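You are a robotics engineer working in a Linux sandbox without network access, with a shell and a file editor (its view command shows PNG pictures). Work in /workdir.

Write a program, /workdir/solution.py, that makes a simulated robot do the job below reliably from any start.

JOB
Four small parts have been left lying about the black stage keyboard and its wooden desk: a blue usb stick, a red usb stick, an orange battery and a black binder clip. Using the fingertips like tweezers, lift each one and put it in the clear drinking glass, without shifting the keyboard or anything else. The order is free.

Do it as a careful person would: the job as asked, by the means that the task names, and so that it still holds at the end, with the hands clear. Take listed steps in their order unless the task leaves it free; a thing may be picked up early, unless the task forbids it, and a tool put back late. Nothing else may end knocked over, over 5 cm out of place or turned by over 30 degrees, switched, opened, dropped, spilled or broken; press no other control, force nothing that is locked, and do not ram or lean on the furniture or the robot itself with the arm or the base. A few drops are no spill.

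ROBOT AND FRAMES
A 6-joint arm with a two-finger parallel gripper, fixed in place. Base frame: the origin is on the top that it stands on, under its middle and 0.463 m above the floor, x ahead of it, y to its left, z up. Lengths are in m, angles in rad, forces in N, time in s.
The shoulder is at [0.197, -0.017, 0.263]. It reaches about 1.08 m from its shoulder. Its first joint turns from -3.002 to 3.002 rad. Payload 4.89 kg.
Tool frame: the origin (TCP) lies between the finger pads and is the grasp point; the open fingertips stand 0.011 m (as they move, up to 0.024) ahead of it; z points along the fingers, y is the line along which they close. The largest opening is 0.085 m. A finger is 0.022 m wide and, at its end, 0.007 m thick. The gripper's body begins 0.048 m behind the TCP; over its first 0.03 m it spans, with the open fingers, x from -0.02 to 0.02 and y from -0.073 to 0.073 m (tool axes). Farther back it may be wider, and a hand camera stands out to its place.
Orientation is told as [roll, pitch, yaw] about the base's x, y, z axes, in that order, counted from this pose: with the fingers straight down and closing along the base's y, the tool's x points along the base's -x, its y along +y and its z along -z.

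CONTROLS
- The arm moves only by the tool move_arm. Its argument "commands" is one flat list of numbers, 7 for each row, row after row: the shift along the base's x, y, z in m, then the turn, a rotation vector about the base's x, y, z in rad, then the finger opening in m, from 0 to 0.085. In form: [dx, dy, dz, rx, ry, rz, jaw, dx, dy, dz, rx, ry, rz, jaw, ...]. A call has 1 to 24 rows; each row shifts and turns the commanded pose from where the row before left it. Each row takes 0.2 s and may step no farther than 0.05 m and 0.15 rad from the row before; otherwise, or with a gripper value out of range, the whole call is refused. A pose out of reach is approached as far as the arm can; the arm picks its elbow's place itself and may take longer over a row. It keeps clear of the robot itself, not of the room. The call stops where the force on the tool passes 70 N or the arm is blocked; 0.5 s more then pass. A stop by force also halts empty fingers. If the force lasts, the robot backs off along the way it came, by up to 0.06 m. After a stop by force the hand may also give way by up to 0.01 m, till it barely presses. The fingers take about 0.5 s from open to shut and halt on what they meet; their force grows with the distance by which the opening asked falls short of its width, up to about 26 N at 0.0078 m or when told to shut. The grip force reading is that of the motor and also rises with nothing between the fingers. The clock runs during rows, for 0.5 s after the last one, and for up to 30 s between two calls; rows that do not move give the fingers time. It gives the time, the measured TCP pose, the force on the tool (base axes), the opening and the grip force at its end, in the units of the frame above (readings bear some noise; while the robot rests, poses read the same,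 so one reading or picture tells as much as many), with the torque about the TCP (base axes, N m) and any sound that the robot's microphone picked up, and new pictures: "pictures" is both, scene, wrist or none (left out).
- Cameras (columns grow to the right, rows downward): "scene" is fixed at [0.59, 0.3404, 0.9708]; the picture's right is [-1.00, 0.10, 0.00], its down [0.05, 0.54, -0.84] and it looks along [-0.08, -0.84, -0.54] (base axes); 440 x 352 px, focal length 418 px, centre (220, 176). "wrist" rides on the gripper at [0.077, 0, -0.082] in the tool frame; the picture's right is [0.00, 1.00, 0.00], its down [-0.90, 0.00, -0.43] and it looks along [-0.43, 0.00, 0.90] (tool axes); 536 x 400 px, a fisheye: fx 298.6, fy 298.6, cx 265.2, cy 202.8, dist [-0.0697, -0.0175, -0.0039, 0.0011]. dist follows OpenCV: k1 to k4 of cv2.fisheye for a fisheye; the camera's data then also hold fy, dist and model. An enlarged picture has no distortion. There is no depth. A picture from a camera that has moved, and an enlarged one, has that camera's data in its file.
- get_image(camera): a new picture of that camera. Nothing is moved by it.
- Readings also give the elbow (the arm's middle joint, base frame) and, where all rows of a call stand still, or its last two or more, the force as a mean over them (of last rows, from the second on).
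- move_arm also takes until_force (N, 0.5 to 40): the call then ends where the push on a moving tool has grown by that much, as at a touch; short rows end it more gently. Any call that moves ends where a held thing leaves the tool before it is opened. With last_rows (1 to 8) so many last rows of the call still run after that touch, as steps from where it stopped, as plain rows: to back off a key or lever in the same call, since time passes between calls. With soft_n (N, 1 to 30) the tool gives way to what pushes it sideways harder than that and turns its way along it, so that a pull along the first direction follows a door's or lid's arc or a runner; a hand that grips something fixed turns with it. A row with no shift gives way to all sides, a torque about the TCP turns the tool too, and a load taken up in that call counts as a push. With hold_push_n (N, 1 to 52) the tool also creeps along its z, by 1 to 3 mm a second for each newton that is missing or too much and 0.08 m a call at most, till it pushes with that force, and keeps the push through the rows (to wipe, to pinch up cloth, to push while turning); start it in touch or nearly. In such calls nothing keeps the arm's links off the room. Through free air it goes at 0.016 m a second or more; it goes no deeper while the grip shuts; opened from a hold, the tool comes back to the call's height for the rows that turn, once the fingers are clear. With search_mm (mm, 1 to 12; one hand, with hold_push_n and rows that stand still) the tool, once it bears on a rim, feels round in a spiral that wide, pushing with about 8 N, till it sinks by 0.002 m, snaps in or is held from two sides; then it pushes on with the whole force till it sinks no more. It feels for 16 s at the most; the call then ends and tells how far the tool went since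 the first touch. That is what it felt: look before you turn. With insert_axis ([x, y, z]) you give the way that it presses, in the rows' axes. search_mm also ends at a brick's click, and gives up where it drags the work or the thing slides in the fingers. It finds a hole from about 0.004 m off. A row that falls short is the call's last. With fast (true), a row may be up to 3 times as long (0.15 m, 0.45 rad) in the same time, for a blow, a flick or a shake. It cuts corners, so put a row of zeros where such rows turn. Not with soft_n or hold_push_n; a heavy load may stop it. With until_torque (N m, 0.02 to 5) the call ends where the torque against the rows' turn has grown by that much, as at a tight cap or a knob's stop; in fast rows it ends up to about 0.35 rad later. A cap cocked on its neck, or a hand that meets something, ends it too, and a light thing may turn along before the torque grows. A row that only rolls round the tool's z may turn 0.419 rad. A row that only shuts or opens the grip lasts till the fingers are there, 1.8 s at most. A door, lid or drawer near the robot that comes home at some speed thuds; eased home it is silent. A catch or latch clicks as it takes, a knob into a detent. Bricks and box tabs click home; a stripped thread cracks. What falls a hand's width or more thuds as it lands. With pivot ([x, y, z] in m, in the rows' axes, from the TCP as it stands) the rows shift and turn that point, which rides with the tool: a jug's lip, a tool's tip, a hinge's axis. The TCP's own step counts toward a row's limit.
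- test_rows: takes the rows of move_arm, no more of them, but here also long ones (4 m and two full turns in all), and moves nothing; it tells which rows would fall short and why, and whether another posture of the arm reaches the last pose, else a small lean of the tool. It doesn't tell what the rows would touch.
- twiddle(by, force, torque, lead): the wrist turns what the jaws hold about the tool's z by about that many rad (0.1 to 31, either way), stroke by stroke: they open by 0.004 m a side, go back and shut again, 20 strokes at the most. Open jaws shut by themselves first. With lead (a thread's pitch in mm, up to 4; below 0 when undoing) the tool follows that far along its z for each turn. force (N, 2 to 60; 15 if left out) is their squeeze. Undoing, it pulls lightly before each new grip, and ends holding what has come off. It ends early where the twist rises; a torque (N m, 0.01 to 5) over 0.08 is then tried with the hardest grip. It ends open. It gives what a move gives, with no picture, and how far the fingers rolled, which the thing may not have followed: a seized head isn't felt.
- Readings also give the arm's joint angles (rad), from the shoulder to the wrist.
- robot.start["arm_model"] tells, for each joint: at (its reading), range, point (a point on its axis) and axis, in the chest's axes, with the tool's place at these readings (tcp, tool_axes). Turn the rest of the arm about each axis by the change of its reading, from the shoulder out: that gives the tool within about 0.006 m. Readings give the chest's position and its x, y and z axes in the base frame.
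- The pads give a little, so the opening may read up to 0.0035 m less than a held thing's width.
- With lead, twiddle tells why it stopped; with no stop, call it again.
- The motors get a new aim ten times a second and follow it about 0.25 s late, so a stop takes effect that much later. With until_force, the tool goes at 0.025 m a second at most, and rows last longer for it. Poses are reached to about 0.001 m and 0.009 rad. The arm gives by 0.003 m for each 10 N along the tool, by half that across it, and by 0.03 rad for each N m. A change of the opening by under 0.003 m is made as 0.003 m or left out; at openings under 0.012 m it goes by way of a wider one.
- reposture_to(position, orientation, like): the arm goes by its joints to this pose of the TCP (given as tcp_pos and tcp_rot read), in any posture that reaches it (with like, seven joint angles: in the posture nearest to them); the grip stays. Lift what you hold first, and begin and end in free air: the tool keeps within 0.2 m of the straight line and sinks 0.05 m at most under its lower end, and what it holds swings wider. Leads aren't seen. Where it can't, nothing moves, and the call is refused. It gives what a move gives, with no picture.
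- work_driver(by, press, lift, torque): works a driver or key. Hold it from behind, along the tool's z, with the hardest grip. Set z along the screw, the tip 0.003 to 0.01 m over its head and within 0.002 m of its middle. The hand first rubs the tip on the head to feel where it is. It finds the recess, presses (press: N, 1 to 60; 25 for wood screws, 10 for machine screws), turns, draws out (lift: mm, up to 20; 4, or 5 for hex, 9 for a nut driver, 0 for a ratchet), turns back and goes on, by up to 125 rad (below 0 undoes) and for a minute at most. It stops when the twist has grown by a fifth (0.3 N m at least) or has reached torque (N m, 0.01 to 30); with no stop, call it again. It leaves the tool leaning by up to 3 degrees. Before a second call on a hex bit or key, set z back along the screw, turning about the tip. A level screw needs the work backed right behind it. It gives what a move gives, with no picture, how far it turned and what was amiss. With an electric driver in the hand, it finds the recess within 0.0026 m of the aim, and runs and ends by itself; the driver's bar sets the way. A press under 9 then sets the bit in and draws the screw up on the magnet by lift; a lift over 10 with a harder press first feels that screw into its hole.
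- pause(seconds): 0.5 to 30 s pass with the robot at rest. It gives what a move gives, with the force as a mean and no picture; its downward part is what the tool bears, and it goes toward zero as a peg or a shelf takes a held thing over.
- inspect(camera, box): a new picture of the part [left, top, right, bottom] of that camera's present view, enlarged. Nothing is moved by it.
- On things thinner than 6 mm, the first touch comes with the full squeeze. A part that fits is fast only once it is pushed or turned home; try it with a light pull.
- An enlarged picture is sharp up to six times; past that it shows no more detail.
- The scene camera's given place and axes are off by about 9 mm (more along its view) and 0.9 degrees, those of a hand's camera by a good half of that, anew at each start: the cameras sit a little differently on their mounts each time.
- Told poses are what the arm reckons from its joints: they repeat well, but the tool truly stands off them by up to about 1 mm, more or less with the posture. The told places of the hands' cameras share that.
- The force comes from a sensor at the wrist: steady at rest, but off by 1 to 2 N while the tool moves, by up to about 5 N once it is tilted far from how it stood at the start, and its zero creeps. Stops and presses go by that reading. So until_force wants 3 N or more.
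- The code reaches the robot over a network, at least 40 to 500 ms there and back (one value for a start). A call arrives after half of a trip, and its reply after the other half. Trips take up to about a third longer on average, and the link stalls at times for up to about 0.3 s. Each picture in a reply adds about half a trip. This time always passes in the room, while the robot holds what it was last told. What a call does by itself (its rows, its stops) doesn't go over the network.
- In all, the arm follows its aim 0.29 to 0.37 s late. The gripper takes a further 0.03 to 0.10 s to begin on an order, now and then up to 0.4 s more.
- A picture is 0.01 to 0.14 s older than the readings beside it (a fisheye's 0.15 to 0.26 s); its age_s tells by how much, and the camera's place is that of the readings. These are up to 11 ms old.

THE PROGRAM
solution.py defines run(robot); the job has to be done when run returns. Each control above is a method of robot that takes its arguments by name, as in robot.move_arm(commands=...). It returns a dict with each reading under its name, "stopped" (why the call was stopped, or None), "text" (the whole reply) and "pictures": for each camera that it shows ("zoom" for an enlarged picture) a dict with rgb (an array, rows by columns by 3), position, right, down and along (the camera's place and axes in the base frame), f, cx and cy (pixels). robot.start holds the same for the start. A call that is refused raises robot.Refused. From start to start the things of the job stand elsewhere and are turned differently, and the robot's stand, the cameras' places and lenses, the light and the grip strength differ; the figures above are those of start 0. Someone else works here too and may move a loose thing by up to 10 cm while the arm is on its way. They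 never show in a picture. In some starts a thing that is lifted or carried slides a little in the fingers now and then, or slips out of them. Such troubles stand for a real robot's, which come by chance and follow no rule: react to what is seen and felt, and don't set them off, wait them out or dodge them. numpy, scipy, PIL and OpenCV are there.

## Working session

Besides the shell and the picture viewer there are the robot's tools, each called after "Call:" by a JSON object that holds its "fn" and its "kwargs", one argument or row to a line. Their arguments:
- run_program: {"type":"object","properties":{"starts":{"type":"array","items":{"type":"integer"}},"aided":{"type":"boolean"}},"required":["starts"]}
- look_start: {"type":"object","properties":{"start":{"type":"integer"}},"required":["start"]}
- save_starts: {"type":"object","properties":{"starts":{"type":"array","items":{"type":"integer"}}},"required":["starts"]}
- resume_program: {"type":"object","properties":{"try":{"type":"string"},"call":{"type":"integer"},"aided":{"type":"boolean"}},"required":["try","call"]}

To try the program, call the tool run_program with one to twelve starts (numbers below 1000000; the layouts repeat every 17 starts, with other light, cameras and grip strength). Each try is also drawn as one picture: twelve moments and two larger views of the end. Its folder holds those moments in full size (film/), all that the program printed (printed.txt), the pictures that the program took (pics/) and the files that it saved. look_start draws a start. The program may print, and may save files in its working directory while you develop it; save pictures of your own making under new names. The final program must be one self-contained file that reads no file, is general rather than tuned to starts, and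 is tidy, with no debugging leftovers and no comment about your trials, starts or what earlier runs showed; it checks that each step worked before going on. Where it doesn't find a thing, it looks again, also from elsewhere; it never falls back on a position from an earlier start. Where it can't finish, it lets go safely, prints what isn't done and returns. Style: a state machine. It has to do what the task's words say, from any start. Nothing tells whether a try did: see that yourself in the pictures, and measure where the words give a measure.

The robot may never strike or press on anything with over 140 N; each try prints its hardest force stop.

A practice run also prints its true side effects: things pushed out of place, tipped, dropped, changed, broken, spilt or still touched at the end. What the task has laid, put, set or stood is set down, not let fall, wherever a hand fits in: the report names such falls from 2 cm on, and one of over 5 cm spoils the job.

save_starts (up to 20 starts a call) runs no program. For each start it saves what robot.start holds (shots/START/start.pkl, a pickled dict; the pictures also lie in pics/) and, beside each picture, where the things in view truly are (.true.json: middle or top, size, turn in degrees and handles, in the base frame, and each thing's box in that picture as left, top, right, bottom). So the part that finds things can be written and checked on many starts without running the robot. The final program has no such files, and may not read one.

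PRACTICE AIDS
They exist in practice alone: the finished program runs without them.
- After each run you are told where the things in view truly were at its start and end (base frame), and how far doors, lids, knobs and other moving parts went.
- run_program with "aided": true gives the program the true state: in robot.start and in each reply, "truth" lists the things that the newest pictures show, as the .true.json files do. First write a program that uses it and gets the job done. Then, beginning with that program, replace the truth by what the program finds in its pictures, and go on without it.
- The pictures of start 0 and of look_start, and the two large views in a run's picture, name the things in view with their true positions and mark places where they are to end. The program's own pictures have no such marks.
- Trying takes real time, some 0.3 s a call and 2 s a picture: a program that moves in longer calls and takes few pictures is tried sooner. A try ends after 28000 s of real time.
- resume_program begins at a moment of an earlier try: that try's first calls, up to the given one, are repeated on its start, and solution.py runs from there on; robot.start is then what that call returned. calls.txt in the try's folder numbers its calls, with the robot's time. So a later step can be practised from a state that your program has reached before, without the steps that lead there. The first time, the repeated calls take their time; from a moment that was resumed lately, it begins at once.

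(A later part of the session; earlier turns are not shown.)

Call:
{"fn": "run_program", "kwargs": {
  "starts": [70,73,74,75,76,77,78,79]
}}

```text
start 70: the program ran to its end; ended at 308 s after 144 calls; force stops 0; side effects: none; picture: runs/025_start70/film.png
truly, at the start (base frame, m): usb stick middle [0.673, -0.275, 0.419], turned 135.0 degrees; drinking glass middle [0.528, -0.385, 0.345], turned 15.0 degrees; usb stick middle [0.79, -0.194, 0.401], turned 131.0 degrees; rechargeable battery middle [0.438, -0.651, 0.309], turned 135.0 degrees; binder clip middle [0.349, -0.469, 0.31], turned 137.0 degrees; keyboard power switch middle [0.605, -0.293, 0.424], turned to 11.0 degrees (shut -11.0, open 11.0)
truly, at the end (base frame, m): usb stick middle [0.52, -0.368, 0.325], turned 106.0 degrees; drinking glass middle [0.528, -0.385, 0.345], turned 15.0 degrees; usb stick middle [0.526, -0.409, 0.329], turned 149.0 degrees; rechargeable battery middle [0.521, -0.391, 0.325], turned -169.0 degrees; binder clip middle [0.524, -0.384, 0.318], turned 68.0 degrees; white master button middle [0.592, -0.473, 0.552], slid to -0.0 (shut 0.0, open 0.002); keyboard power switch middle [0.605, -0.293, 0.424], turned to 11.0 degrees (shut -11.0, open 11.0); channel seven treble knob middle [0.617, -0.496, 0.559], turned to 135.0 degrees (shut 0.0, open 270.0); controller play button middle [0.665, -0.407, 0.526], slid to -0.0 (shut 0.0, open 0.002); channel seven bass knob middle [0.638, -0.477, 0.552], turned to 195.0 degrees (shut 0.0, open 270.0); controller stop button middle [0.68, -0.393, 0.52], slid to -0.0 (shut 0.0, open 0.002); channel seven pan knob middle [0.658, -0.458, 0.544], turned to 135.0 degrees (shut 0.0, open 270.0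); channel seven fader middle [0.676, -0.442, 0.536], slid to 0.06 (shut 0.0, open 0.06); controller record button middle [0.694, -0.379, 0.515], slid to -0.0 (shut 0.0, open 0.002); channel six treble knob middle [0.636, -0.516, 0.559], turned to 165.0 degrees (shut 0.0, open 270.0); channel six bass knob middle [0.656, -0.497, 0.552], turned to 225.0 degrees (shut 0.0, open 270.0)
truly, parts that move: keyboard power switch turns from -11 (shut) to 11 (open) degrees: 11 at the start, 11 to 11 on the way, 11 at the end; highest c key turns from 0 (shut) to 2 (open) degrees: -0 at the start, -0 to -0 on the way, -0 at the end; very high b key turns from 0 (shut) to 2 (open) degrees: -0 at the start, -0 to -0 on the way, -0 at the end; very high a sharp key turns from 0 (shut) to 3 (open) degrees: -0 at the start, -0 to -0 on the way, -0 at the end; white master button slides from 0 (shut) to 2 (open) mm: -0 at the start, -0 to -0 on the way, -0 at the end; channel seven treble knob turns from 0 (shut) to 270 (open) degrees: 135 at the start, 135 to 135 on the way, 135 at the end; channel six treble knob turns from 0 (shut) to 270 (open) degrees: 165 at the start, 165 to 165 on the way, 165 at the end; channel seven bass knob turns from 0 (shut) to 270 (open) degrees: 195 at the start, 195 to 195 on the way, 195 at the end
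binder clip: in the glass
battery: in the glass
blue USB stick: in the glass
red USB stick: in the glass

start 73: the program ran to its end; ended at 322 s after 142 calls; force stops 0; side effects: none; picture: runs/025_start73/film.png
truly, at the start (base frame, m): usb stick middle [0.673, -0.346, 0.419], turned 135.0 degrees; drinking glass middle [0.489, -0.473, 0.345], turned -143.0 degrees; usb stick middle [0.79, -0.264, 0.401], turned 131.0 degrees; rechargeable battery middle [0.438, -0.721, 0.309], turned 135.0 degrees; binder clip middle [0.322, -0.62, 0.31], turned 103.0 degrees
truly, at the end (base frame, m): usb stick middle [0.481, -0.486, 0.326], turned 148.0 degrees; drinking glass middle [0.489, -0.473, 0.345], turned -143.0 degrees; usb stick middle [0.479, -0.46, 0.325], turned -28.0 degrees; rechargeable battery middle [0.48, -0.475, 0.323], turned -160.0 degrees; binder clip middle [0.489, -0.47, 0.318], turned 62.0 degrees; white master button middle [0.592, -0.544, 0.552], slid to -0.0 (shut 0.0, open 0.002); keyboard power switch middle [0.605, -0.363, 0.424], turned to 11.0 degrees (shut -11.0, open 11.0); channel seven treble knob middle [0.617, -0.566, 0.559], turned to 135.0 degrees (shut 0.0, open 270.0); controller play button middle [0.665, -0.477, 0.526], slid to -0.0 (shut 0.0, open 0.002); channel seven bass knob middle [0.638, -0.547, 0.552], turned to 195.0 degrees (shut 0.0, open 270.0); controller stop button middle [0.68, -0.463, 0.52], slid to -0.0 (shut 0.0, open 0.002); channel seven pan knob middle [0.658, -0.528, 0.544], turned to 135.0 degrees (shut 0.0, open 270.0); channel seven fader middle [0.676, -0.512, 0.536], slid to 0.06 (shut 0.0, open 0.06); controller record button middle [0.694, -0.45, 0.515], slid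 to -0.0 (shut 0.0, open 0.002); channel six treble knob middle [0.636, -0.587, 0.559], turned to 165.0 degrees (shut 0.0, open 270.0); channel six bass knob middle [0.656, -0.568, 0.552], turned to 225.0 degrees (shut 0.0, open 270.0)
truly, parts that move: white master button slides from 0 (shut) to 2 (open) mm: -0 at the start, -0 to -0 on the way, -0 at the end; channel seven treble knob turns from 0 (shut) to 270 (open) degrees: 135 at the start, 135 to 135 on the way, 135 at the end; channel seven bass knob turns from 0 (shut) to 270 (open) degrees: 195 at the start, 195 to 195 on the way, 195 at the end; channel six treble knob turns from 0 (shut) to 270 (open) degrees: 165 at the start, 165 to 165 on the way, 165 at the end; keyboard power switch turns from -11 (shut) to 11 (open) degrees: 11 at the start, 11 to 11 on the way, 11 at the end; channel seven pan knob turns from 0 (shut) to 270 (open) degrees: 135 at the start, 135 to 135 on the way, 135 at the end; controller play button slides from 0 (shut) to 2 (open) mm: -0 at the start, -0 to -0 on the way, -0 at the end; channel six bass knob turns from 0 (shut) to 270 (open) degrees: 225 at the start, 225 to 225 on the way, 225 at the end
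binder clip: in the glass
battery: in the glass
blue USB stick: in the glass
red USB stick: in the glass

start 74: the program ran to its end; ended at 303 s after 144 calls; force stops 0; side effects: none; picture: runs/025_start74/film.png
truly, at the start (base frame, m): usb stick middle [0.673, -0.275, 0.419], turned 135.0 degrees; drinking glass middle [0.514, -0.405, 0.345], turned -27.0 degrees; usb stick middle [0.79, -0.194, 0.401], turned 131.0 degrees; rechargeable battery middle [0.438, -0.651, 0.309], turned 135.0 degrees; binder clip middle [0.353, -0.514, 0.31], turned 134.0 degrees
truly, at the end (base frame, m): usb stick middle [0.524, -0.414, 0.326], turned 92.0 degrees; drinking glass middle [0.514, -0.405, 0.345], turned -27.0 degrees; usb stick middle [0.512, -0.392, 0.325], turned -174.0 degrees; rechargeable battery middle [0.496, -0.407, 0.322], turned -84.0 degrees; binder clip middle [0.513, -0.398, 0.318], turned 85.0 degrees; channel seven treble knob middle [0.617, -0.496, 0.559], turned to 135.0 degrees (shut 0.0, open 270.0); keyboard power switch middle [0.605, -0.293, 0.424], turned to 11.0 degrees (shut -11.0, open 11.0); channel seven bass knob middle [0.638, -0.477, 0.552], turned to 195.0 degrees (shut 0.0, open 270.0); channel six treble knob middle [0.636, -0.516, 0.559], turned to 165.0 degrees (shut 0.0, open 270.0); channel six bass knob middle [0.656, -0.497, 0.552], turned to 225.0 degrees (shut 0.0, open 270.0); channel six pan knob middle [0.677, -0.478, 0.544], turned to 135.0 degrees (shut 0.0, open 270.0); channel five treble knob middle [0.654, -0.536, 0.559], turned to 195.0 degrees (shut 0.0, open 270.0); channel five bass knob middle [0.675, -0.517, 0.552], turned to 135.0 degrees (shut 0.0, open 270.0); channel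 five pan knob middle [0.695, -0.498, 0.544], turned to 135.0 degrees (shut 0.0, open 270.0); channel four treble knob middle [0.673, -0.556, 0.559], turned to 225.0 degrees (shut 0.0, open 270.0); channel four bass knob middle [0.694, -0.537, 0.552], turned to 165.0 degrees (shut 0.0, open 270.0)
truly, parts that move: channel seven treble knob turns from 0 (shut) to 270 (open) degrees: 135 at the start, 135 to 135 on the way, 135 at the end; channel seven bass knob turns from 0 (shut) to 270 (open) degrees: 195 at the start, 195 to 195 on the way, 195 at the end; channel six treble knob turns from 0 (shut) to 270 (open) degrees: 165 at the start, 165 to 165 on the way, 165 at the end; channel six bass knob turns from 0 (shut) to 270 (open) degrees: 225 at the start, 225 to 225 on the way, 225 at the end; channel five treble knob turns from 0 (shut) to 270 (open) degrees: 195 at the start, 195 to 195 on the way, 195 at the end; channel six pan knob turns from 0 (shut) to 270 (open) degrees: 135 at the start, 135 to 135 on the way, 135 at the end; channel five bass knob turns from 0 (shut) to 270 (open) degrees: 135 at the start, 135 to 135 on the way, 135 at the end; channel four treble knob turns from 0 (shut) to 270 (open) degrees: 225 at the start, 225 to 225 on the way, 225 at the end
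binder clip: in the glass
battery: in the glass
blue USB stick: in the glass
red USB stick: in the glass

start 75: the program ran to its end; ended at 323 s after 146 calls; force stops 0; side effects: none; picture: runs/025_start75/film.png
truly, at the start (base frame, m): usb stick middle [0.673, -0.346, 0.419], turned 135.0 degrees; drinking glass middle [0.454, -0.468, 0.345], turned -98.0 degrees; usb stick middle [0.79, -0.264, 0.401], turned 131.0 degrees; rechargeable battery middle [0.438, -0.721, 0.309], turned 135.0 degrees; binder clip middle [0.329, -0.582, 0.31], turned 55.0 degrees; keyboard power switch middle [0.605, -0.363, 0.424], turned to 11.0 degrees (shut -11.0, open 11.0); white master button middle [0.592, -0.544, 0.552], slid to -0.0 (shut 0.0, open 0.002)
truly, at the end (base frame, m): usb stick middle [0.438, -0.458, 0.325], turned 137.0 degrees; drinking glass middle [0.455, -0.468, 0.345], turned -98.0 degrees; usb stick middle [0.468, -0.453, 0.331], turned 137.0 degrees; rechargeable battery middle [0.457, -0.458, 0.325], turned 108.0 degrees; binder clip middle [0.452, -0.463, 0.318], turned 55.0 degrees; keyboard power switch middle [0.605, -0.363, 0.424], turned to 11.0 degrees (shut -11.0, open 11.0); channel seven treble knob middle [0.617, -0.566, 0.559], turned to 135.0 degrees (shut 0.0, open 270.0); channel six treble knob middle [0.636, -0.587, 0.559], turned to 165.0 degrees (shut 0.0, open 270.0); channel seven fader middle [0.676, -0.512, 0.536], slid to 0.06 (shut 0.0, open 0.06); channel six bass knob middle [0.656, -0.568, 0.552], turned to 225.0 degrees (shut 0.0, open 270.0); channel five treble knob middle [0.654, -0.607, 0.559], turned to 195.0 degrees (shut 0.0, open 270.0); channel five bass knob middle [0.675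, -0.588, 0.552], turned to 135.0 degrees (shut 0.0, open 270.0); channel four treble knob middle [0.673, -0.627, 0.559], turned to 225.0 degrees (shut 0.0, open 270.0); channel four bass knob middle [0.694, -0.608, 0.552], turned to 165.0 degrees (shut 0.0, open 270.0); fader controller middle [0.722, -0.56, 0.519], turned 133.0 degrees; channel four pan knob middle [0.714, -0.589, 0.544], turned to 135.0 degrees (shut 0.0, open 270.0)
truly, parts that move: keyboard power switch turns from -11 (shut) to 11 (open) degrees: 11 at the start, 11 to 11 on the way, 11 at the end; white master button slides from 0 (shut) to 2 (open) mm: -0 at the start, -0 to -0 on the way, -0 at the end; channel seven treble knob turns from 0 (shut) to 270 (open) degrees: 135 at the start, 135 to 135 on the way, 135 at the end; channel seven bass knob turns from 0 (shut) to 270 (open) degrees: 195 at the start, 195 to 195 on the way, 195 at the end; channel six treble knob turns from 0 (shut) to 270 (open) degrees: 165 at the start, 165 to 165 on the way, 165 at the end; channel six bass knob turns from 0 (shut) to 270 (open) degrees: 225 at the start, 225 to 225 on the way, 225 at the end; channel five treble knob turns from 0 (shut) to 270 (open) degrees: 195 at the start, 195 to 195 on the way, 195 at the end; channel five bass knob turns from 0 (shut) to 270 (open) degrees: 135 at the start, 135 to 135 on the way, 135 at the end
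binder clip: in the glass
battery: in the glass
blue USB stick: in the glass
red USB stick: in the glass

start 76: the program ran to its end; ended at 282 s after 143 calls; force stops 0; side effects: none; picture: runs/025_start76/film.png
truly, at the start (base frame, m): usb stick middle [0.673, -0.275, 0.419], turned 135.0 degrees; drinking glass middle [0.432, -0.487, 0.345], turned -4.0 degrees; usb stick middle [0.79, -0.194, 0.401], turned 131.0 degrees; rechargeable battery middle [0.438, -0.651, 0.309], turned 135.0 degrees; binder clip middle [0.342, -0.572, 0.31], turned -56.0 degrees
truly, at the end (base frame, m): usb stick middle [0.441, -0.486, 0.333], turned 128.0 degrees; drinking glass middle [0.432, -0.487, 0.345], turned -4.0 degrees; usb stick middle [0.424, -0.497, 0.335], turned 133.0 degrees; rechargeable battery middle [0.438, -0.476, 0.323], turned 132.0 degrees; binder clip middle [0.434, -0.482, 0.318], turned -61.0 degrees; white master button middle [0.592, -0.473, 0.552], slid to -0.0 (shut 0.0, open 0.002); channel seven treble knob middle [0.617, -0.496, 0.559], turned to 135.0 degrees (shut 0.0, open 270.0); channel seven bass knob middle [0.638, -0.477, 0.552], turned to 195.0 degrees (shut 0.0, open 270.0); channel six treble knob middle [0.636, -0.516, 0.559], turned to 165.0 degrees (shut 0.0, open 270.0); channel seven pan knob middle [0.658, -0.458, 0.544], turned to 135.0 degrees (shut 0.0, open 270.0); channel six bass knob middle [0.656, -0.497, 0.552], turned to 225.0 degrees (shut 0.0, open 270.0); keyboard power switch middle [0.605, -0.293, 0.424], turned to 11.0 degrees (shut -11.0, open 11.0); channel five treble knob middle [0.654, -0.536, 0.559], turned to 195.0 degrees (shut 0.0, open 270.0); channel six pan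 knob middle [0.677, -0.478, 0.544], turned to 135.0 degrees (shut 0.0, open 270.0); channel five bass knob middle [0.675, -0.517, 0.552], turned to 135.0 degrees (shut 0.0, open 270.0); controller record button middle [0.694, -0.379, 0.515], slid to -0.0 (shut 0.0, open 0.002)
truly, parts that move: channel seven treble knob turns from 0 (shut) to 270 (open) degrees: 135 at the start, 135 to 135 on the way, 135 at the end; channel seven bass knob turns from 0 (shut) to 270 (open) degrees: 195 at the start, 195 to 195 on the way, 195 at the end; channel six treble knob turns from 0 (shut) to 270 (open) degrees: 165 at the start, 165 to 165 on the way, 165 at the end; channel seven pan knob turns from 0 (shut) to 270 (open) degrees: 135 at the start, 135 to 135 on the way, 135 at the end; channel six bass knob turns from 0 (shut) to 270 (open) degrees: 225 at the start, 225 to 225 on the way, 225 at the end; channel five treble knob turns from 0 (shut) to 270 (open) degrees: 195 at the start, 195 to 195 on the way, 195 at the end; channel six pan knob turns from 0 (shut) to 270 (open) degrees: 135 at the start, 135 to 135 on the way, 135 at the end; channel five bass knob turns from 0 (shut) to 270 (open) degrees: 135 at the start, 135 to 135 on the way, 135 at the end
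binder clip: in the glass
battery: in the glass
blue USB stick: in the glass
red USB stick: in the glass

start 77: the program ran to its end; ended at 331 s after 140 calls; force stops 0; side effects: none; picture: runs/025_start77/film.png
truly, at the start (base frame, m): usb stick middle [0.673, -0.275, 0.419], turned 135.0 degrees; drinking glass middle [0.402, -0.503, 0.345], turned 166.0 degrees; usb stick middle [0.79, -0.194, 0.401], turned 131.0 degrees; rechargeable battery middle [0.438, -0.651, 0.309], turned 135.0 degrees; binder clip middle [0.28, -0.532, 0.31], turned 134.0 degrees; keyboard power switch middle [0.605, -0.293, 0.424], turned to 11.0 degrees (shut -11.0, open 11.0)
truly, at the end (base frame, m): usb stick middle [0.406, -0.498, 0.333], turned 139.0 degrees; drinking glass middle [0.402, -0.503, 0.345], turned 166.0 degrees; usb stick middle [0.408, -0.497, 0.341], turned 132.0 degrees; rechargeable battery middle [0.395, -0.512, 0.323], turned 124.0 degrees; binder clip middle [0.395, -0.503, 0.318], turned 137.0 degrees; channel seven bass knob middle [0.638, -0.477, 0.552], turned to 195.0 degrees (shut 0.0, open 270.0); channel seven pan knob middle [0.658, -0.458, 0.544], turned to 135.0 degrees (shut 0.0, open 270.0); controller play button middle [0.665, -0.407, 0.526], slid to -0.0 (shut 0.0, open 0.002); channel five treble knob middle [0.654, -0.536, 0.559], turned to 195.0 degrees (shut 0.0, open 270.0); keyboard power switch middle [0.605, -0.293, 0.424], turned to 11.0 degrees (shut -11.0, open 11.0); channel seven fader middle [0.676, -0.442, 0.536], slid to 0.06 (shut 0.0, open 0.06); controller stop button middle [0.68, -0.393, 0.52], slid to -0.0 (shut 0.0, open 0.002); channel six fader middle [0.694, -0.462, 0.536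], slid to 0.06 (shut 0.0, open 0.06); channel four treble knob middle [0.673, -0.556, 0.559], turned to 225.0 degrees (shut 0.0, open 270.0); controller record button middle [0.694, -0.379, 0.515], slid to -0.0 (shut 0.0, open 0.002); channel four bass knob middle [0.694, -0.537, 0.552], turned to 165.0 degrees (shut 0.0, open 270.0)
truly, parts that move: keyboard power switch turns from -11 (shut) to 11 (open) degrees: 11 at the start, 11 to 11 on the way, 11 at the end; channel seven bass knob turns from 0 (shut) to 270 (open) degrees: 195 at the start, 195 to 195 on the way, 195 at the end; channel seven pan knob turns from 0 (shut) to 270 (open) degrees: 135 at the start, 135 to 135 on the way, 135 at the end; channel seven fader slides from 0 (shut) to 60 (open) mm: 60 at the start, 60 to 60 on the way, 60 at the end; channel six fader slides from 0 (shut) to 60 (open) mm: 60 at the start, 60 to 60 on the way, 60 at the end; channel four bass knob turns from 0 (shut) to 270 (open) degrees: 165 at the start, 165 to 165 on the way, 165 at the end; channel five fader slides from 0 (shut) to 60 (open) mm: 60 at the start, 60 to 60 on the way, 60 at the end; white master button slides from 0 (shut) to 2 (open) mm: -0 at the start, -0 to -0 on the way, -0 at the end
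binder clip: in the glass
battery: in the glass
blue USB stick: in the glass
red USB stick: in the glass

start 78: the program ran to its end; ended at 351 s after 168 calls; force stops 0; side effects: none; picture: runs/025_start78/film.png
truly, at the start (base frame, m): usb stick middle [0.673, -0.346, 0.419], turned 135.0 degrees; drinking glass middle [0.436, -0.482, 0.345], turned 113.0 degrees; usb stick middle [0.79, -0.264, 0.401], turned 131.0 degrees; rechargeable battery middle [0.438, -0.721, 0.309], turned 135.0 degrees; binder clip middle [0.312, -0.644, 0.31], turned -130.0 degrees; keyboard power switch middle [0.605, -0.363, 0.424], turned to 11.0 degrees (shut -11.0, open 11.0)
truly, at the end (base frame, m): usb stick middle [0.445, -0.476, 0.323], turned 136.0 degrees; drinking glass middle [0.436, -0.481, 0.345], turned 113.0 degrees; usb stick middle [0.447, -0.473, 0.331], turned 132.0 degrees; rechargeable battery middle [0.436, -0.485, 0.317], turned 121.0 degrees; binder clip middle [0.414, -0.487, 0.335], turned -68.0 degrees; keyboard power switch middle [0.605, -0.363, 0.424], turned to 11.0 degrees (shut -11.0, open 11.0); channel seven treble knob middle [0.617, -0.566, 0.559], turned to 135.0 degrees (shut 0.0, open 270.0); channel seven bass knob middle [0.638, -0.547, 0.552], turned to 195.0 degrees (shut 0.0, open 270.0); channel six treble knob middle [0.636, -0.587, 0.559], turned to 165.0 degrees (shut 0.0, open 270.0); channel seven fader middle [0.676, -0.512, 0.536], slid to 0.06 (shut 0.0, open 0.06); channel six bass knob middle [0.656, -0.568, 0.552], turned to 225.0 degrees (shut 0.0, open 270.0); channel five treble knob middle [0.654, -0.607, 0.559], turned to 195.0 degrees (shut 0.0, open 270.0); channel four treble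 knob middle [0.673, -0.627, 0.559], turned to 225.0 degrees (shut 0.0, open 270.0); channel five fader middle [0.713, -0.553, 0.536], slid to 0.06 (shut 0.0, open 0.06); fader controller middle [0.722, -0.56, 0.519], turned 133.0 degrees; fader controller stand middle [0.664, -0.631, 0.421], turned 135.0 degrees
truly, parts that move: keyboard power switch turns from -11 (shut) to 11 (open) degrees: 11 at the start, 11 to 11 on the way, 11 at the end; white master button slides from 0 (shut) to 2 (open) mm: -0 at the start, -0 to -0 on the way, -0 at the end; channel seven fader slides from 0 (shut) to 60 (open) mm: 60 at the start, 60 to 60 on the way, 60 at the end; channel seven bass knob turns from 0 (shut) to 270 (open) degrees: 195 at the start, 195 to 195 on the way, 195 at the end; channel seven treble knob turns from 0 (shut) to 270 (open) degrees: 135 at the start, 135 to 135 on the way, 135 at the end; very high a sharp key turns from 0 (shut) to 3 (open) degrees: -0 at the start, -0 to -0 on the way, -0 at the end; highest c key turns from 0 (shut) to 2 (open) degrees: -0 at the start, -0 to -0 on the way, -0 at the end; channel six bass knob turns from 0 (shut) to 270 (open) degrees: 225 at the start, 225 to 225 on the way, 225 at the end
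approach: the binder clip has been moved
binder clip: in the glass
battery: in the glass
blue USB stick: in the glass
red USB stick: in the glass

start 79: the program ran to its end; ended at 290 s after 143 calls; force stops 0; side effects: none; picture: runs/025_start79/film.png
truly, at the start (base frame, m): usb stick middle [0.673, -0.275, 0.419], turned 135.0 degrees; drinking glass middle [0.42, -0.427, 0.345], turned -88.0 degrees; usb stick middle [0.79, -0.194, 0.401], turned 131.0 degrees; rechargeable battery middle [0.438, -0.651, 0.309], turned 135.0 degrees; binder clip middle [0.33, -0.537, 0.31], turned -51.0 degrees; keyboard power switch middle [0.605, -0.293, 0.424], turned to 11.0 degrees (shut -11.0, open 11.0); channel seven treble knob middle [0.617, -0.496, 0.559], turned to 135.0 degrees (shut 0.0, open 270.0); channel seven bass knob middle [0.638, -0.477, 0.552], turned to 195.0 degrees (shut 0.0, open 270.0); channel seven pan knob middle [0.658, -0.458, 0.544], turned to 135.0 degrees (shut 0.0, open 270.0); channel six treble knob middle [0.636, -0.516, 0.559], turned to 165.0 degrees (shut 0.0, open 270.0)
truly, at the end (base frame, m): usb stick middle [0.43, -0.42, 0.333], turned 132.0 degrees; drinking glass middle [0.42, -0.427, 0.345], turned -88.0 degrees; usb stick middle [0.421, -0.426, 0.337], turned 131.0 degrees; rechargeable battery middle [0.431, -0.415, 0.323], turned 133.0 degrees; binder clip middle [0.422, -0.423, 0.318], turned -50.0 degrees; channel seven treble knob middle [0.617, -0.496, 0.559], turned to 135.0 degrees (shut 0.0, open 270.0); channel seven bass knob middle [0.638, -0.477, 0.552], turned to 195.0 degrees (shut 0.0, open 270.0); channel six treble knob middle [0.636, -0.516, 0.559], turned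 to 165.0 degrees (shut 0.0, open 270.0); channel seven pan knob middle [0.658, -0.458, 0.544], turned to 135.0 degrees (shut 0.0, open 270.0); keyboard power switch middle [0.605, -0.293, 0.424], turned to 11.0 degrees (shut -11.0, open 11.0); channel six bass knob middle [0.656, -0.497, 0.552], turned to 225.0 degrees (shut 0.0, open 270.0); channel six pan knob middle [0.677, -0.478, 0.544], turned to 135.0 degrees (shut 0.0, open 270.0); channel five treble knob middle [0.654, -0.536, 0.559], turned to 195.0 degrees (shut 0.0, open 270.0); channel five bass knob middle [0.675, -0.517, 0.552], turned to 135.0 degrees (shut 0.0, open 270.0); channel six fader middle [0.694, -0.462, 0.536], slid to 0.06 (shut 0.0, open 0.06); channel five pan knob middle [0.695, -0.498, 0.544], turned to 135.0 degrees (shut 0.0, open 270.0)
truly, parts that move: keyboard power switch turns from -11 (shut) to 11 (open) degrees: 11 at the start, 11 to 11 on the way, 11 at the end; channel seven treble knob turns from 0 (shut) to 270 (open) degrees: 135 at the start, 135 to 135 on the way, 135 at the end; channel seven bass knob turns from 0 (shut) to 270 (open) degrees: 195 at the start, 195 to 195 on the way, 195 at the end; channel seven pan knob turns from 0 (shut) to 270 (open) degrees: 135 at the start, 135 to 135 on the way, 135 at the end; channel six treble knob turns from 0 (shut) to 270 (open) degrees: 165 at the start, 165 to 165 on the way, 165 at the end; channel six bass knob turns from 0 (shut) to 270 (open) degrees: 225 at the start, 225 to 225 on the way, 225 at the end; channel seven fader slides from 0 (shut) to 60 (open) mm: 60 at the start, 60 to 60 on the way, 60 at the end; channel five treble knob turns from 0 (shut) to 270 (open) degrees: 195 at the start, 195 to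 195 on the way, 195 at the end
binder clip: in the glass
battery: in the glass
blue USB stick: in the glass
red USB stick: in the glass
```

```bash
cd /workdir/dev; python story.py 025 | grep -v "^   ...: P([^)]*) OK *$"
```

```text
025_start70 
025_start73 
025_start74 
025_start75 
025_start76 
025_start77 
025_start78 
   BIN: P(0.31,-0.64,0.33 l0.0) <has been moved c55> s1 s1 P(0.37,-0.57,0.33 l0.3) OK 
025_start79 
```

Call:
{"fn": "run_program", "kwargs": {
  "starts": [80,81,82,83,84,85,86,87,88,89,90,91]
}}

```text
start 80: the program ran to its end; ended at 341 s after 145 calls; force stops 0; side effects: none; picture: runs/026_start80/film.png
truly, at the start (base frame, m): usb stick middle [0.673, -0.275, 0.419], turned 135.0 degrees; drinking glass middle [0.448, -0.434, 0.345], turned 63.0 degrees; usb stick middle [0.79, -0.194, 0.401], turned 131.0 degrees; rechargeable battery middle [0.438, -0.651, 0.309], turned 135.0 degrees; binder clip middle [0.337, -0.508, 0.31], turned -68.0 degrees; keyboard power switch middle [0.605, -0.293, 0.424], turned to 11.0 degrees (shut -11.0, open 11.0); white master button middle [0.592, -0.473, 0.552], slid to -0.0 (shut 0.0, open 0.002); controller play button middle [0.665, -0.407, 0.526], slid to -0.0 (shut 0.0, open 0.002); controller stop button middle [0.68, -0.393, 0.52], slid to -0.0 (shut 0.0, open 0.002); channel seven treble knob middle [0.617, -0.496, 0.559], turned to 135.0 degrees (shut 0.0, open 270.0); channel seven bass knob middle [0.638, -0.477, 0.552], turned to 195.0 degrees (shut 0.0, open 270.0); controller record button middle [0.694, -0.379, 0.515], slid to -0.0 (shut 0.0, open 0.002); channel seven pan knob middle [0.658, -0.458, 0.544], turned to 135.0 degrees (shut 0.0, open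 270.0); channel seven fader middle [0.676, -0.442, 0.536], slid to 0.06 (shut 0.0, open 0.06); channel six treble knob middle [0.636, -0.516, 0.559], turned to 165.0 degrees (shut 0.0, open 270.0); channel six bass knob middle [0.656, -0.497, 0.552], turned to 225.0 degrees (shut 0.0, open 270.0)
truly, at the end (base frame, m): usb stick middle [0.451, -0.43, 0.332], turned 134.0 degrees; drinking glass middle [0.449, -0.434, 0.345], turned 63.0 degrees; usb stick middle [0.448, -0.434, 0.339], turned 129.0 degrees; rechargeable battery middle [0.464, -0.425, 0.322], turned 122.0 degrees; binder clip middle [0.451, -0.436, 0.318], turned -67.0 degrees; white master button middle [0.592, -0.473, 0.552], slid to -0.0 (shut 0.0, open 0.002); channel seven treble knob middle [0.617, -0.496, 0.559], turned to 135.0 degrees (shut 0.0, open 270.0); channel seven bass knob middle [0.638, -0.477, 0.552], turned to 195.0 degrees (shut 0.0, open 270.0); controller play button middle [0.665, -0.407, 0.526], slid to -0.0 (shut 0.0, open 0.002); channel seven pan knob middle [0.658, -0.458, 0.544], turned to 135.0 degrees (shut 0.0, open 270.0); channel six treble knob middle [0.636, -0.516, 0.559], turned to 165.0 degrees (shut 0.0, open 270.0); keyboard power switch middle [0.605, -0.293, 0.424], turned to 11.0 degrees (shut -11.0, open 11.0); channel six bass knob middle [0.656, -0.497, 0.552], turned to 225.0 degrees (shut 0.0, open 270.0); channel seven fader middle [0.676, -0.442, 0.536], slid to 0.06 (shut 0.0, open 0.06); controller stop button middle [0.68, -0.393, 0.52], slid to -0.0 (shut 0.0, open 0.002); channel six pan knob middle [0.677, -0.478, 0.544], turned to 135.0 degrees (shut 0.0, open 270.0)
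truly, parts that move: keyboard power switch turns from -11 (shut) to 11 (open) degrees: 11 at the start, 11 to 11 on the way, 11 at the end; white master button slides from 0 (shut) to 2 (open) mm: -0 at the start, -0 to -0 on the way, -0 at the end; controller play button slides from 0 (shut) to 2 (open) mm: -0 at the start, -0 to -0 on the way, -0 at the end; controller stop button slides from 0 (shut) to 2 (open) mm: -0 at the start, -0 to -0 on the way, -0 at the end; channel seven treble knob turns from 0 (shut) to 270 (open) degrees: 135 at the start, 135 to 135 on the way, 135 at the end; channel seven bass knob turns from 0 (shut) to 270 (open) degrees: 195 at the start, 195 to 195 on the way, 195 at the end; controller record button slides from 0 (shut) to 2 (open) mm: -0 at the start, -0 to -0 on the way, -0 at the end; channel seven pan knob turns from 0 (shut) to 270 (open) degrees: 135 at the start, 135 to 135 on the way, 135 at the end
binder clip: in the glass
battery: in the glass
blue USB stick: in the glass
red USB stick: in the glass

start 81: the program ran to its end; ended at 323 s after 144 calls; force stops 0; side effects: none; picture: runs/026_start81/film.png
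truly, at the start (base frame, m): usb stick middle [0.673, -0.275, 0.419], turned 135.0 degrees; drinking glass middle [0.489, -0.398, 0.345], turned -111.0 degrees; usb stick middle [0.79, -0.194, 0.401], turned 131.0 degrees; rechargeable battery middle [0.438, -0.651, 0.309], turned 135.0 degrees; binder clip middle [0.346, -0.503, 0.31], turned 80.0 degrees; keyboard power switch middle [0.605, -0.293, 0.424], turned to 11.0 degrees (shut -11.0, open 11.0); highest c key middle [0.727, -0.194, 0.384], turned to -0.0 degrees (shut 0.0, open 2.0); very high b key middle [0.748, -0.202, 0.384], turned to -0.0 degrees (shut 0.0, open 2.0); very high a sharp key middle [0.731, -0.235, 0.396], turned to -0.0 degrees (shut 0.0, open 3.0); very high a key middle [0.766, -0.22, 0.384], turned to -0.0 degrees (shut 0.0, open 2.0); very high g sharp key middle [0.75, -0.253, 0.396], turned to -0.0 degrees (shut 0.0, open 3.0); very high g key middle [0.784, -0.238, 0.384], turned to -0.0 degrees (shut 0.0, open 2.0)
truly, at the end (base frame, m): usb stick middle [0.482, -0.405, 0.321], turned 138.0 degrees; drinking glass middle [0.488, -0.398, 0.345], turned -111.0 degrees; usb stick middle [0.491, -0.413, 0.328], turned -157.0 degrees; rechargeable battery middle [0.475, -0.387, 0.323], turned -129.0 degrees; binder clip middle [0.489, -0.391, 0.318], turned 77.0 degrees; white master button middle [0.592, -0.473, 0.552], slid to -0.0 (shut 0.0, open 0.002); channel seven treble knob middle [0.617, -0.496, 0.559], turned to 135.0 degrees (shut 0.0, open 270.0); keyboard power switch middle [0.605, -0.293, 0.424], turned to 11.0 degrees (shut -11.0, open 11.0); channel seven bass knob middle [0.638, -0.477, 0.552], turned to 195.0 degrees (shut 0.0, open 270.0); channel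 seven pan knob middle [0.658, -0.458, 0.544], turned to 135.0 degrees (shut 0.0, open 270.0); channel six treble knob middle [0.636, -0.516, 0.559], turned to 165.0 degrees (shut 0.0, open 270.0); channel seven fader middle [0.676, -0.442, 0.536], slid to 0.06 (shut 0.0, open 0.06); channel six bass knob middle [0.656, -0.497, 0.552], turned to 225.0 degrees (shut 0.0, open 270.0); channel six pan knob middle [0.677, -0.478, 0.544], turned to 135.0 degrees (shut 0.0, open 270.0); channel six fader middle [0.694, -0.462, 0.536], slid to 0.06 (shut 0.0, open 0.06); channel five treble knob middle [0.654, -0.536, 0.559], turned to 195.0 degrees (shut 0.0, open 270.0)
truly, parts that move: keyboard power switch turns from -11 (shut) to 11 (open) degrees: 11 at the start, 11 to 11 on the way, 11 at the end; highest c key turns from 0 (shut) to 2 (open) degrees: -0 at the start, -0 to -0 on the way, -0 at the end; very high b key turns from 0 (shut) to 2 (open) degrees: -0 at the start, -0 to -0 on the way, -0 at the end; very high a sharp key turns from 0 (shut) to 3 (open) degrees: -0 at the start, -0 to -0 on the way, -0 at the end; very high a key turns from 0 (shut) to 2 (open) degrees: -0 at the start, -0 to -0 on the way, -0 at the end; very high g sharp key turns from 0 (shut) to 3 (open) degrees: -0 at the start, -0 to -0 on the way, -0 at the end; very high g key turns from 0 (shut) to 2 (open) degrees: -0 at the start, -0 to -0 on the way, -0 at the end; channel seven treble knob turns from 0 (shut) to 270 (open) degrees: 135 at the start, 135 to 135 on the way, 135 at the end
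insert: the red USB stick slipped out of the fingers
binder clip: in the glass
battery: in the glass
blue USB stick: in the glass
red USB stick: in the glass

start 82: the program ran to its end; ended at 300 s after 146 calls; force stops 0; side effects: none; picture: runs/026_start82/film.png
truly, at the start (base frame, m): usb stick middle [0.673, -0.275, 0.419], turned 135.0 degrees; drinking glass middle [0.535, -0.358, 0.345], turned 149.0 degrees; usb stick middle [0.79, -0.194, 0.401], turned 131.0 degrees; rechargeable battery middle [0.438, -0.651, 0.309], turned 135.0 degrees; binder clip middle [0.301, -0.544, 0.31], turned 58.0 degrees; white master button middle [0.592, -0.473, 0.552], slid to -0.0 (shut 0.0, open 0.002)
truly, at the end (base frame, m): usb stick middle [0.521, -0.345, 0.314], turned -46.0 degrees; drinking glass middle [0.535, -0.358, 0.345], turned 149.0 degrees; usb stick middle [0.525, -0.346, 0.322], turned -33.0 degrees; rechargeable battery middle [0.542, -0.369, 0.327], turned -128.0 degrees; binder clip middle [0.535, -0.368, 0.318], turned 112.0 degrees; keyboard power switch middle [0.605, -0.293, 0.424], turned to 11.0 degrees (shut -11.0, open 11.0); channel seven treble knob middle [0.617, -0.496, 0.559], turned to 135.0 degrees (shut 0.0, open 270.0); channel seven bass knob middle [0.638, -0.477, 0.552], turned to 195.0 degrees (shut 0.0, open 270.0); channel seven pan knob middle [0.658, -0.458, 0.544], turned to 135.0 degrees (shut 0.0, open 270.0); channel seven fader middle [0.676, -0.442, 0.536], slid to 0.06 (shut 0.0, open 0.06); channel six treble knob middle [0.636, -0.516, 0.559], turned to 165.0 degrees (shut 0.0, open 270.0); channel six bass knob middle [0.656, -0.497, 0.552], turned to 225.0 degrees (shut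 0.0, open 270.0); channel six pan knob middle [0.677, -0.478, 0.544], turned to 135.0 degrees (shut 0.0, open 270.0); channel six fader middle [0.694, -0.462, 0.536], slid to 0.06 (shut 0.0, open 0.06); channel five treble knob middle [0.654, -0.536, 0.559], turned to 195.0 degrees (shut 0.0, open 270.0); channel five bass knob middle [0.675, -0.517, 0.552], turned to 135.0 degrees (shut 0.0, open 270.0)
truly, parts that move: white master button slides from 0 (shut) to 2 (open) mm: -0 at the start, -0 to -0 on the way, -0 at the end; channel seven fader slides from 0 (shut) to 60 (open) mm: 60 at the start, 60 to 60 on the way, 60 at the end; channel seven pan knob turns from 0 (shut) to 270 (open) degrees: 135 at the start, 135 to 135 on the way, 135 at the end; channel seven bass knob turns from 0 (shut) to 270 (open) degrees: 195 at the start, 195 to 195 on the way, 195 at the end; channel seven treble knob turns from 0 (shut) to 270 (open) degrees: 135 at the start, 135 to 135 on the way, 135 at the end; very high a sharp key turns from 0 (shut) to 3 (open) degrees: -0 at the start, -0 to -0 on the way, -0 at the end; highest c key turns from 0 (shut) to 2 (open) degrees: -0 at the start, -0 to -0 on the way, -0 at the end; channel six fader slides from 0 (shut) to 60 (open) mm: 60 at the start, 60 to 60 on the way, 60 at the end
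binder clip: in the glass
battery: in the glass
blue USB stick: in the glass
red USB stick: in the glass

start 83: the program ran to its end; ended at 304 s after 144 calls; force stops 0; side effects: none; picture: runs/026_start83/film.png
truly, at the start (base frame, m): usb stick middle [0.673, -0.275, 0.419], turned 135.0 degrees; drinking glass middle [0.499, -0.39, 0.345], turned -14.0 degrees; usb stick middle [0.79, -0.194, 0.401], turned 131.0 degrees; rechargeable battery middle [0.438, -0.651, 0.309], turned 135.0 degrees; binder clip middle [0.291, -0.536, 0.31], turned -101.0 degrees; white master button middle [0.592, -0.473, 0.552], slid to -0.0 (shut 0.0, open 0.002); highest c key middle [0.727, -0.194, 0.384], turned to -0.0 degrees (shut 0.0, open 2.0); very high a sharp key middle [0.731, -0.235, 0.396], turned to -0.0 degrees (shut 0.0, open 3.0); very high b key middle [0.748, -0.202, 0.384], turned to -0.0 degrees (shut 0.0, open 2.0); channel seven bass knob middle [0.638, -0.477, 0.552], turned to 195.0 degrees (shut 0.0, open 270.0); very high g sharp key middle [0.75, -0.253, 0.396], turned to -0.0 degrees (shut 0.0, open 3.0); channel seven treble knob middle [0.617, -0.496, 0.559], turned to 135.0 degrees (shut 0.0, open 270.0); very high a key middle [0.766, -0.22, 0.384], turned to -0.0 degrees (shut 0.0, open 2.0); very high f sharp key middle [0.769, -0.272, 0.396], turned to -0.0 degrees (shut 0.0, open 3.0); channel six bass knob middle [0.656, -0.497, 0.552], turned to 225.0 degrees (shut 0.0, open 270.0); very high g key middle [0.784, -0.238, 0.384], turned to -0.0 degrees (shut 0.0, open 2.0)
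truly, at the end (base frame, m): usb stick middle [0.512, -0.39, 0.321], turned 97.0 degrees; drinking glass middle [0.499, -0.39, 0.345], turned -14.0 degrees; usb stick middle [0.508, -0.38, 0.329], turned 134.0 degrees; rechargeable battery middle [0.501, -0.408, 0.32], turned -176.0 degrees; binder clip middle [0.503, -0.386, 0.318], turned -137.0 degrees; keyboard power switch middle [0.605, -0.293, 0.424], turned to 11.0 degrees (shut -11.0, open 11.0); fader controller middle [0.722, -0.49, 0.519], turned 133.0 degrees; fader controller stand middle [0.664, -0.56, 0.421], turned 135.0 degrees; very high a sharp key middle [0.731, -0.235, 0.396], turned to -0.0 degrees (shut 0.0, open 3.0); very high g sharp key middle [0.75, -0.253, 0.396], turned to -0.0 degrees (shut 0.0, open 3.0); highest c key middle [0.727, -0.194, 0.384], turned to -0.0 degrees (shut 0.0, open 2.0); very high f sharp key middle [0.769, -0.272, 0.396], turned to -0.0 degrees (shut 0.0, open 3.0); very high b key middle [0.748, -0.202, 0.384], turned to -0.0 degrees (shut 0.0, open 2.0); very high a key middle [0.766, -0.22, 0.384], turned to -0.0 degrees (shut 0.0, open 2.0); very high d sharp key middle [0.798, -0.302, 0.396], turned to -0.0 degrees (shut 0.0, open 3.0)
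truly, parts that move: white master button slides from 0 (shut) to 2 (open) mm: -0 at the start, -0 to -0 on the way, -0 at the end; highest c key turns from 0 (shut) to 2 (open) degrees: -0 at the start, -0 to -0 on the way, -0 at the end; very high a sharp key turns from 0 (shut) to 3 (open) degrees: -0 at the start, -0 to -0 on the way, -0 at the end; very high b key turns from 0 (shut) to 2 (open) degrees: -0 at the start, -0 to -0 on the way, -0 at the end; channel seven bass knob turns from 0 (shut) to 270 (open) degrees: 195 at the start, 195 to 195 on the way, 195 at the end; very high g sharp key turns from 0 (shut) to 3 (open) degrees: -0 at the start, -0 to -0 on the way, -0 at the end; channel seven treble knob turns from 0 (shut) to 270 (open) degrees: 135 at the start, 135 to 135 on the way, 135 at the end; very high a key turns from 0 (shut) to 2 (open) degrees: -0 at the start, -0 to -0 on the way, -0 at the end
binder clip: in the glass
battery: in the glass
blue USB stick: in the glass
red USB stick: in the glass

start 84: the program ran to its end; ended at 290 s after 144 calls; force stops 0; side effects: none; picture: runs/026_start84/film.png
truly, at the start (base frame, m): usb stick middle [0.673, -0.275, 0.419], turned 135.0 degrees; drinking glass middle [0.491, -0.429, 0.345], turned -28.0 degrees; usb stick middle [0.79, -0.194, 0.401], turned 131.0 degrees; rechargeable battery middle [0.438, -0.651, 0.309], turned 135.0 degrees; binder clip middle [0.35, -0.506, 0.31], turned -6.0 degrees; white master button middle [0.592, -0.473, 0.552], slid to -0.0 (shut 0.0, open 0.002)
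truly, at the end (base frame, m): usb stick middle [0.502, -0.425, 0.32], turned 107.0 degrees; drinking glass middle [0.491, -0.429, 0.345], turned -29.0 degrees; usb stick middle [0.502, -0.431, 0.33], turned 109.0 degrees; rechargeable battery middle [0.486, -0.412, 0.322], turned -164.0 degrees; binder clip middle [0.489, -0.429, 0.318], turned -5.0 degrees; white master button middle [0.592, -0.473, 0.552], slid to -0.0 (shut 0.0, open 0.002); channel seven treble knob middle [0.617, -0.496, 0.559], turned to 135.0 degrees (shut 0.0, open 270.0); channel seven bass knob middle [0.638, -0.477, 0.552], turned to 195.0 degrees (shut 0.0, open 270.0); keyboard power switch middle [0.605, -0.293, 0.424], turned to 11.0 degrees (shut -11.0, open 11.0); controller play button middle [0.665, -0.407, 0.526], slid to -0.0 (shut 0.0, open 0.002); channel seven pan knob middle [0.658, -0.458, 0.544], turned to 135.0 degrees (shut 0.0, open 270.0); channel six treble knob middle [0.636, -0.516, 0.559], turned to 165.0 degrees (shut 0.0, open 270.0); controller stop button middle [0.68, -0.393, 0.52], slid to -0.0 (shut 0.0, open 0.002); channel seven fader middle [0.676, -0.442, 0.536], slid to 0.06 (shut 0.0, open 0.06); channel six bass knob middle [0.656, -0.497, 0.552], turned to 225.0 degrees (shut 0.0, open 270.0); controller record button middle [0.694, -0.379, 0.515], slid to -0.0 (shut 0.0, open 0.002)
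truly, parts that move: white master button slides from 0 (shut) to 2 (open) mm: -0 at the start, -0 to -0 on the way, -0 at the end; channel seven treble knob turns from 0 (shut) to 270 (open) degrees: 135 at the start, 135 to 135 on the way, 135 at the end; channel seven bass knob turns from 0 (shut) to 270 (open) degrees: 195 at the start, 195 to 195 on the way, 195 at the end; channel six treble knob turns from 0 (shut) to 270 (open) degrees: 165 at the start, 165 to 165 on the way, 165 at the end; channel seven pan knob turns from 0 (shut) to 270 (open) degrees: 135 at the start, 135 to 135 on the way, 135 at the end; channel six bass knob turns from 0 (shut) to 270 (open) degrees: 225 at the start, 225 to 225 on the way, 225 at the end; channel five treble knob turns from 0 (shut) to 270 (open) degrees: 195 at the start, 195 to 195 on the way, 195 at the end; controller play button slides from 0 (shut) to 2 (open) mm: -0 at the start, -0 to -0 on the way, -0 at the end
binder clip: in the glass
battery: in the glass
blue USB stick: in the glass
red USB stick: in the glass

start 85: the program ran to its end; ended at 334 s after 165 calls; force stops 0; side effects: none; picture: runs/026_start85/film.png
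truly, at the start (base frame, m): usb stick middle [0.673, -0.275, 0.419], turned 135.0 degrees; drinking glass middle [0.47, -0.462, 0.345], turned -117.0 degrees; usb stick middle [0.79, -0.194, 0.401], turned 131.0 degrees; rechargeable battery middle [0.438, -0.651, 0.309], turned 135.0 degrees; binder clip middle [0.367, -0.528, 0.31], turned -91.0 degrees; highest c key middle [0.727, -0.194, 0.384], turned to -0.0 degrees (shut 0.0, open 2.0)
truly, at the end (base frame, m): usb stick middle [0.476, -0.456, 0.332], turned 124.0 degrees; drinking glass middle [0.47, -0.462, 0.345], turned -116.0 degrees; usb stick middle [0.455, -0.449, 0.33], turned 77.0 degrees; rechargeable battery middle [0.478, -0.446, 0.322], turned 155.0 degrees; binder clip middle [0.475, -0.463, 0.318], turned -57.0 degrees; channel seven treble knob middle [0.617, -0.496, 0.559], turned to 135.0 degrees (shut 0.0, open 270.0); channel seven bass knob middle [0.638, -0.477, 0.552], turned to 195.0 degrees (shut 0.0, open 270.0); channel six treble knob middle [0.636, -0.516, 0.559], turned to 165.0 degrees (shut 0.0, open 270.0); channel seven pan knob middle [0.658, -0.458, 0.544], turned to 135.0 degrees (shut 0.0, open 270.0); keyboard power switch middle [0.605, -0.293, 0.424], turned to 11.0 degrees (shut -11.0, open 11.0); channel six bass knob middle [0.656, -0.497, 0.552], turned to 225.0 degrees (shut 0.0, open 270.0); channel seven fader middle [0.676, -0.442, 0.536], slid to 0.06 (shut 0.0, open 0.06); channel six pan knob middle [0.677, -0.478, 0.544], turned to 135.0 degrees (shut 0.0, open 270.0); channel five treble knob middle [0.654, -0.536, 0.559], turned to 195.0 degrees (shut 0.0, open 270.0); channel five bass knob middle [0.675, -0.517, 0.552], turned to 135.0 degrees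 (shut 0.0, open 270.0); channel six fader middle [0.694, -0.462, 0.536], slid to 0.06 (shut 0.0, open 0.06)
truly, parts that move: highest c key turns from 0 (shut) to 2 (open) degrees: -0 at the start, -0 to -0 on the way, -0 at the end; very high a sharp key turns from 0 (shut) to 3 (open) degrees: -0 at the start, -0 to -0 on the way, -0 at the end; very high b key turns from 0 (shut) to 2 (open) degrees: -0 at the start, -0 to -0 on the way, -0 at the end; very high g sharp key turns from 0 (shut) to 3 (open) degrees: -0 at the start, -0 to -0 on the way, -0 at the end; very high a key turns from 0 (shut) to 2 (open) degrees: -0 at the start, -0 to -0 on the way, -0 at the end; white master button slides from 0 (shut) to 2 (open) mm: -0 at the start, -0 to -0 on the way, -0 at the end; channel seven fader slides from 0 (shut) to 60 (open) mm: 60 at the start, 60 to 60 on the way, 60 at the end; very high f sharp key turns from 0 (shut) to 3 (open) degrees: -0 at the start, -0 to -0 on the way, -0 at the end
approach: the binder clip has been moved
binder clip: in the glass
battery: in the glass
blue USB stick: in the glass
red USB stick: in the glass

start 86: the program ran to its end; ended at 275 s after 143 calls; force stops 0; side effects: none; picture: runs/026_start86/film.png
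truly, at the start (base frame, m): usb stick middle [0.673, -0.275, 0.419], turned 135.0 degrees; drinking glass middle [0.455, -0.429, 0.345], turned -51.0 degrees; usb stick middle [0.79, -0.194, 0.401], turned 131.0 degrees; rechargeable battery middle [0.438, -0.651, 0.309], turned 135.0 degrees; binder clip middle [0.327, -0.491, 0.31], turned -22.0 degrees
truly, at the end (base frame, m): usb stick middle [0.461, -0.428, 0.333], turned 134.0 degrees; drinking glass middle [0.455, -0.429, 0.345], turned -51.0 degrees; usb stick middle [0.46, -0.426, 0.342], turned 131.0 degrees; rechargeable battery middle [0.469, -0.417, 0.323], turned 130.0 degrees; binder clip middle [0.457, -0.421, 0.318], turned -22.0 degrees; channel seven treble knob middle [0.617, -0.496, 0.559], turned to 135.0 degrees (shut 0.0, open 270.0); channel seven bass knob middle [0.638, -0.477, 0.552], turned to 195.0 degrees (shut 0.0, open 270.0); controller play button middle [0.665, -0.407, 0.526], slid to -0.0 (shut 0.0, open 0.002); channel seven pan knob middle [0.658, -0.458, 0.544], turned to 135.0 degrees (shut 0.0, open 270.0); keyboard power switch middle [0.605, -0.293, 0.424], turned to 11.0 degrees (shut -11.0, open 11.0); channel six treble knob middle [0.636, -0.516, 0.559], turned to 165.0 degrees (shut 0.0, open 270.0); channel six bass knob middle [0.656, -0.497, 0.552], turned to 225.0 degrees (shut 0.0, open 270.0); controller stop button middle [0.68, -0.393, 0.52], slid to -0.0 (shut 0.0, open 0.002); channel seven fader middle [0.676, -0.442, 0.536], slid to 0.06 (shut 0.0, open 0.06); channel six pan knob middle [0.677, -0.478, 0.544], turned to 135.0 degrees (shut 0.0, open 270.0); controller record button middle [0.694, -0.379, 0.515], slid to -0.0 (shut 0.0, open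 0.002)
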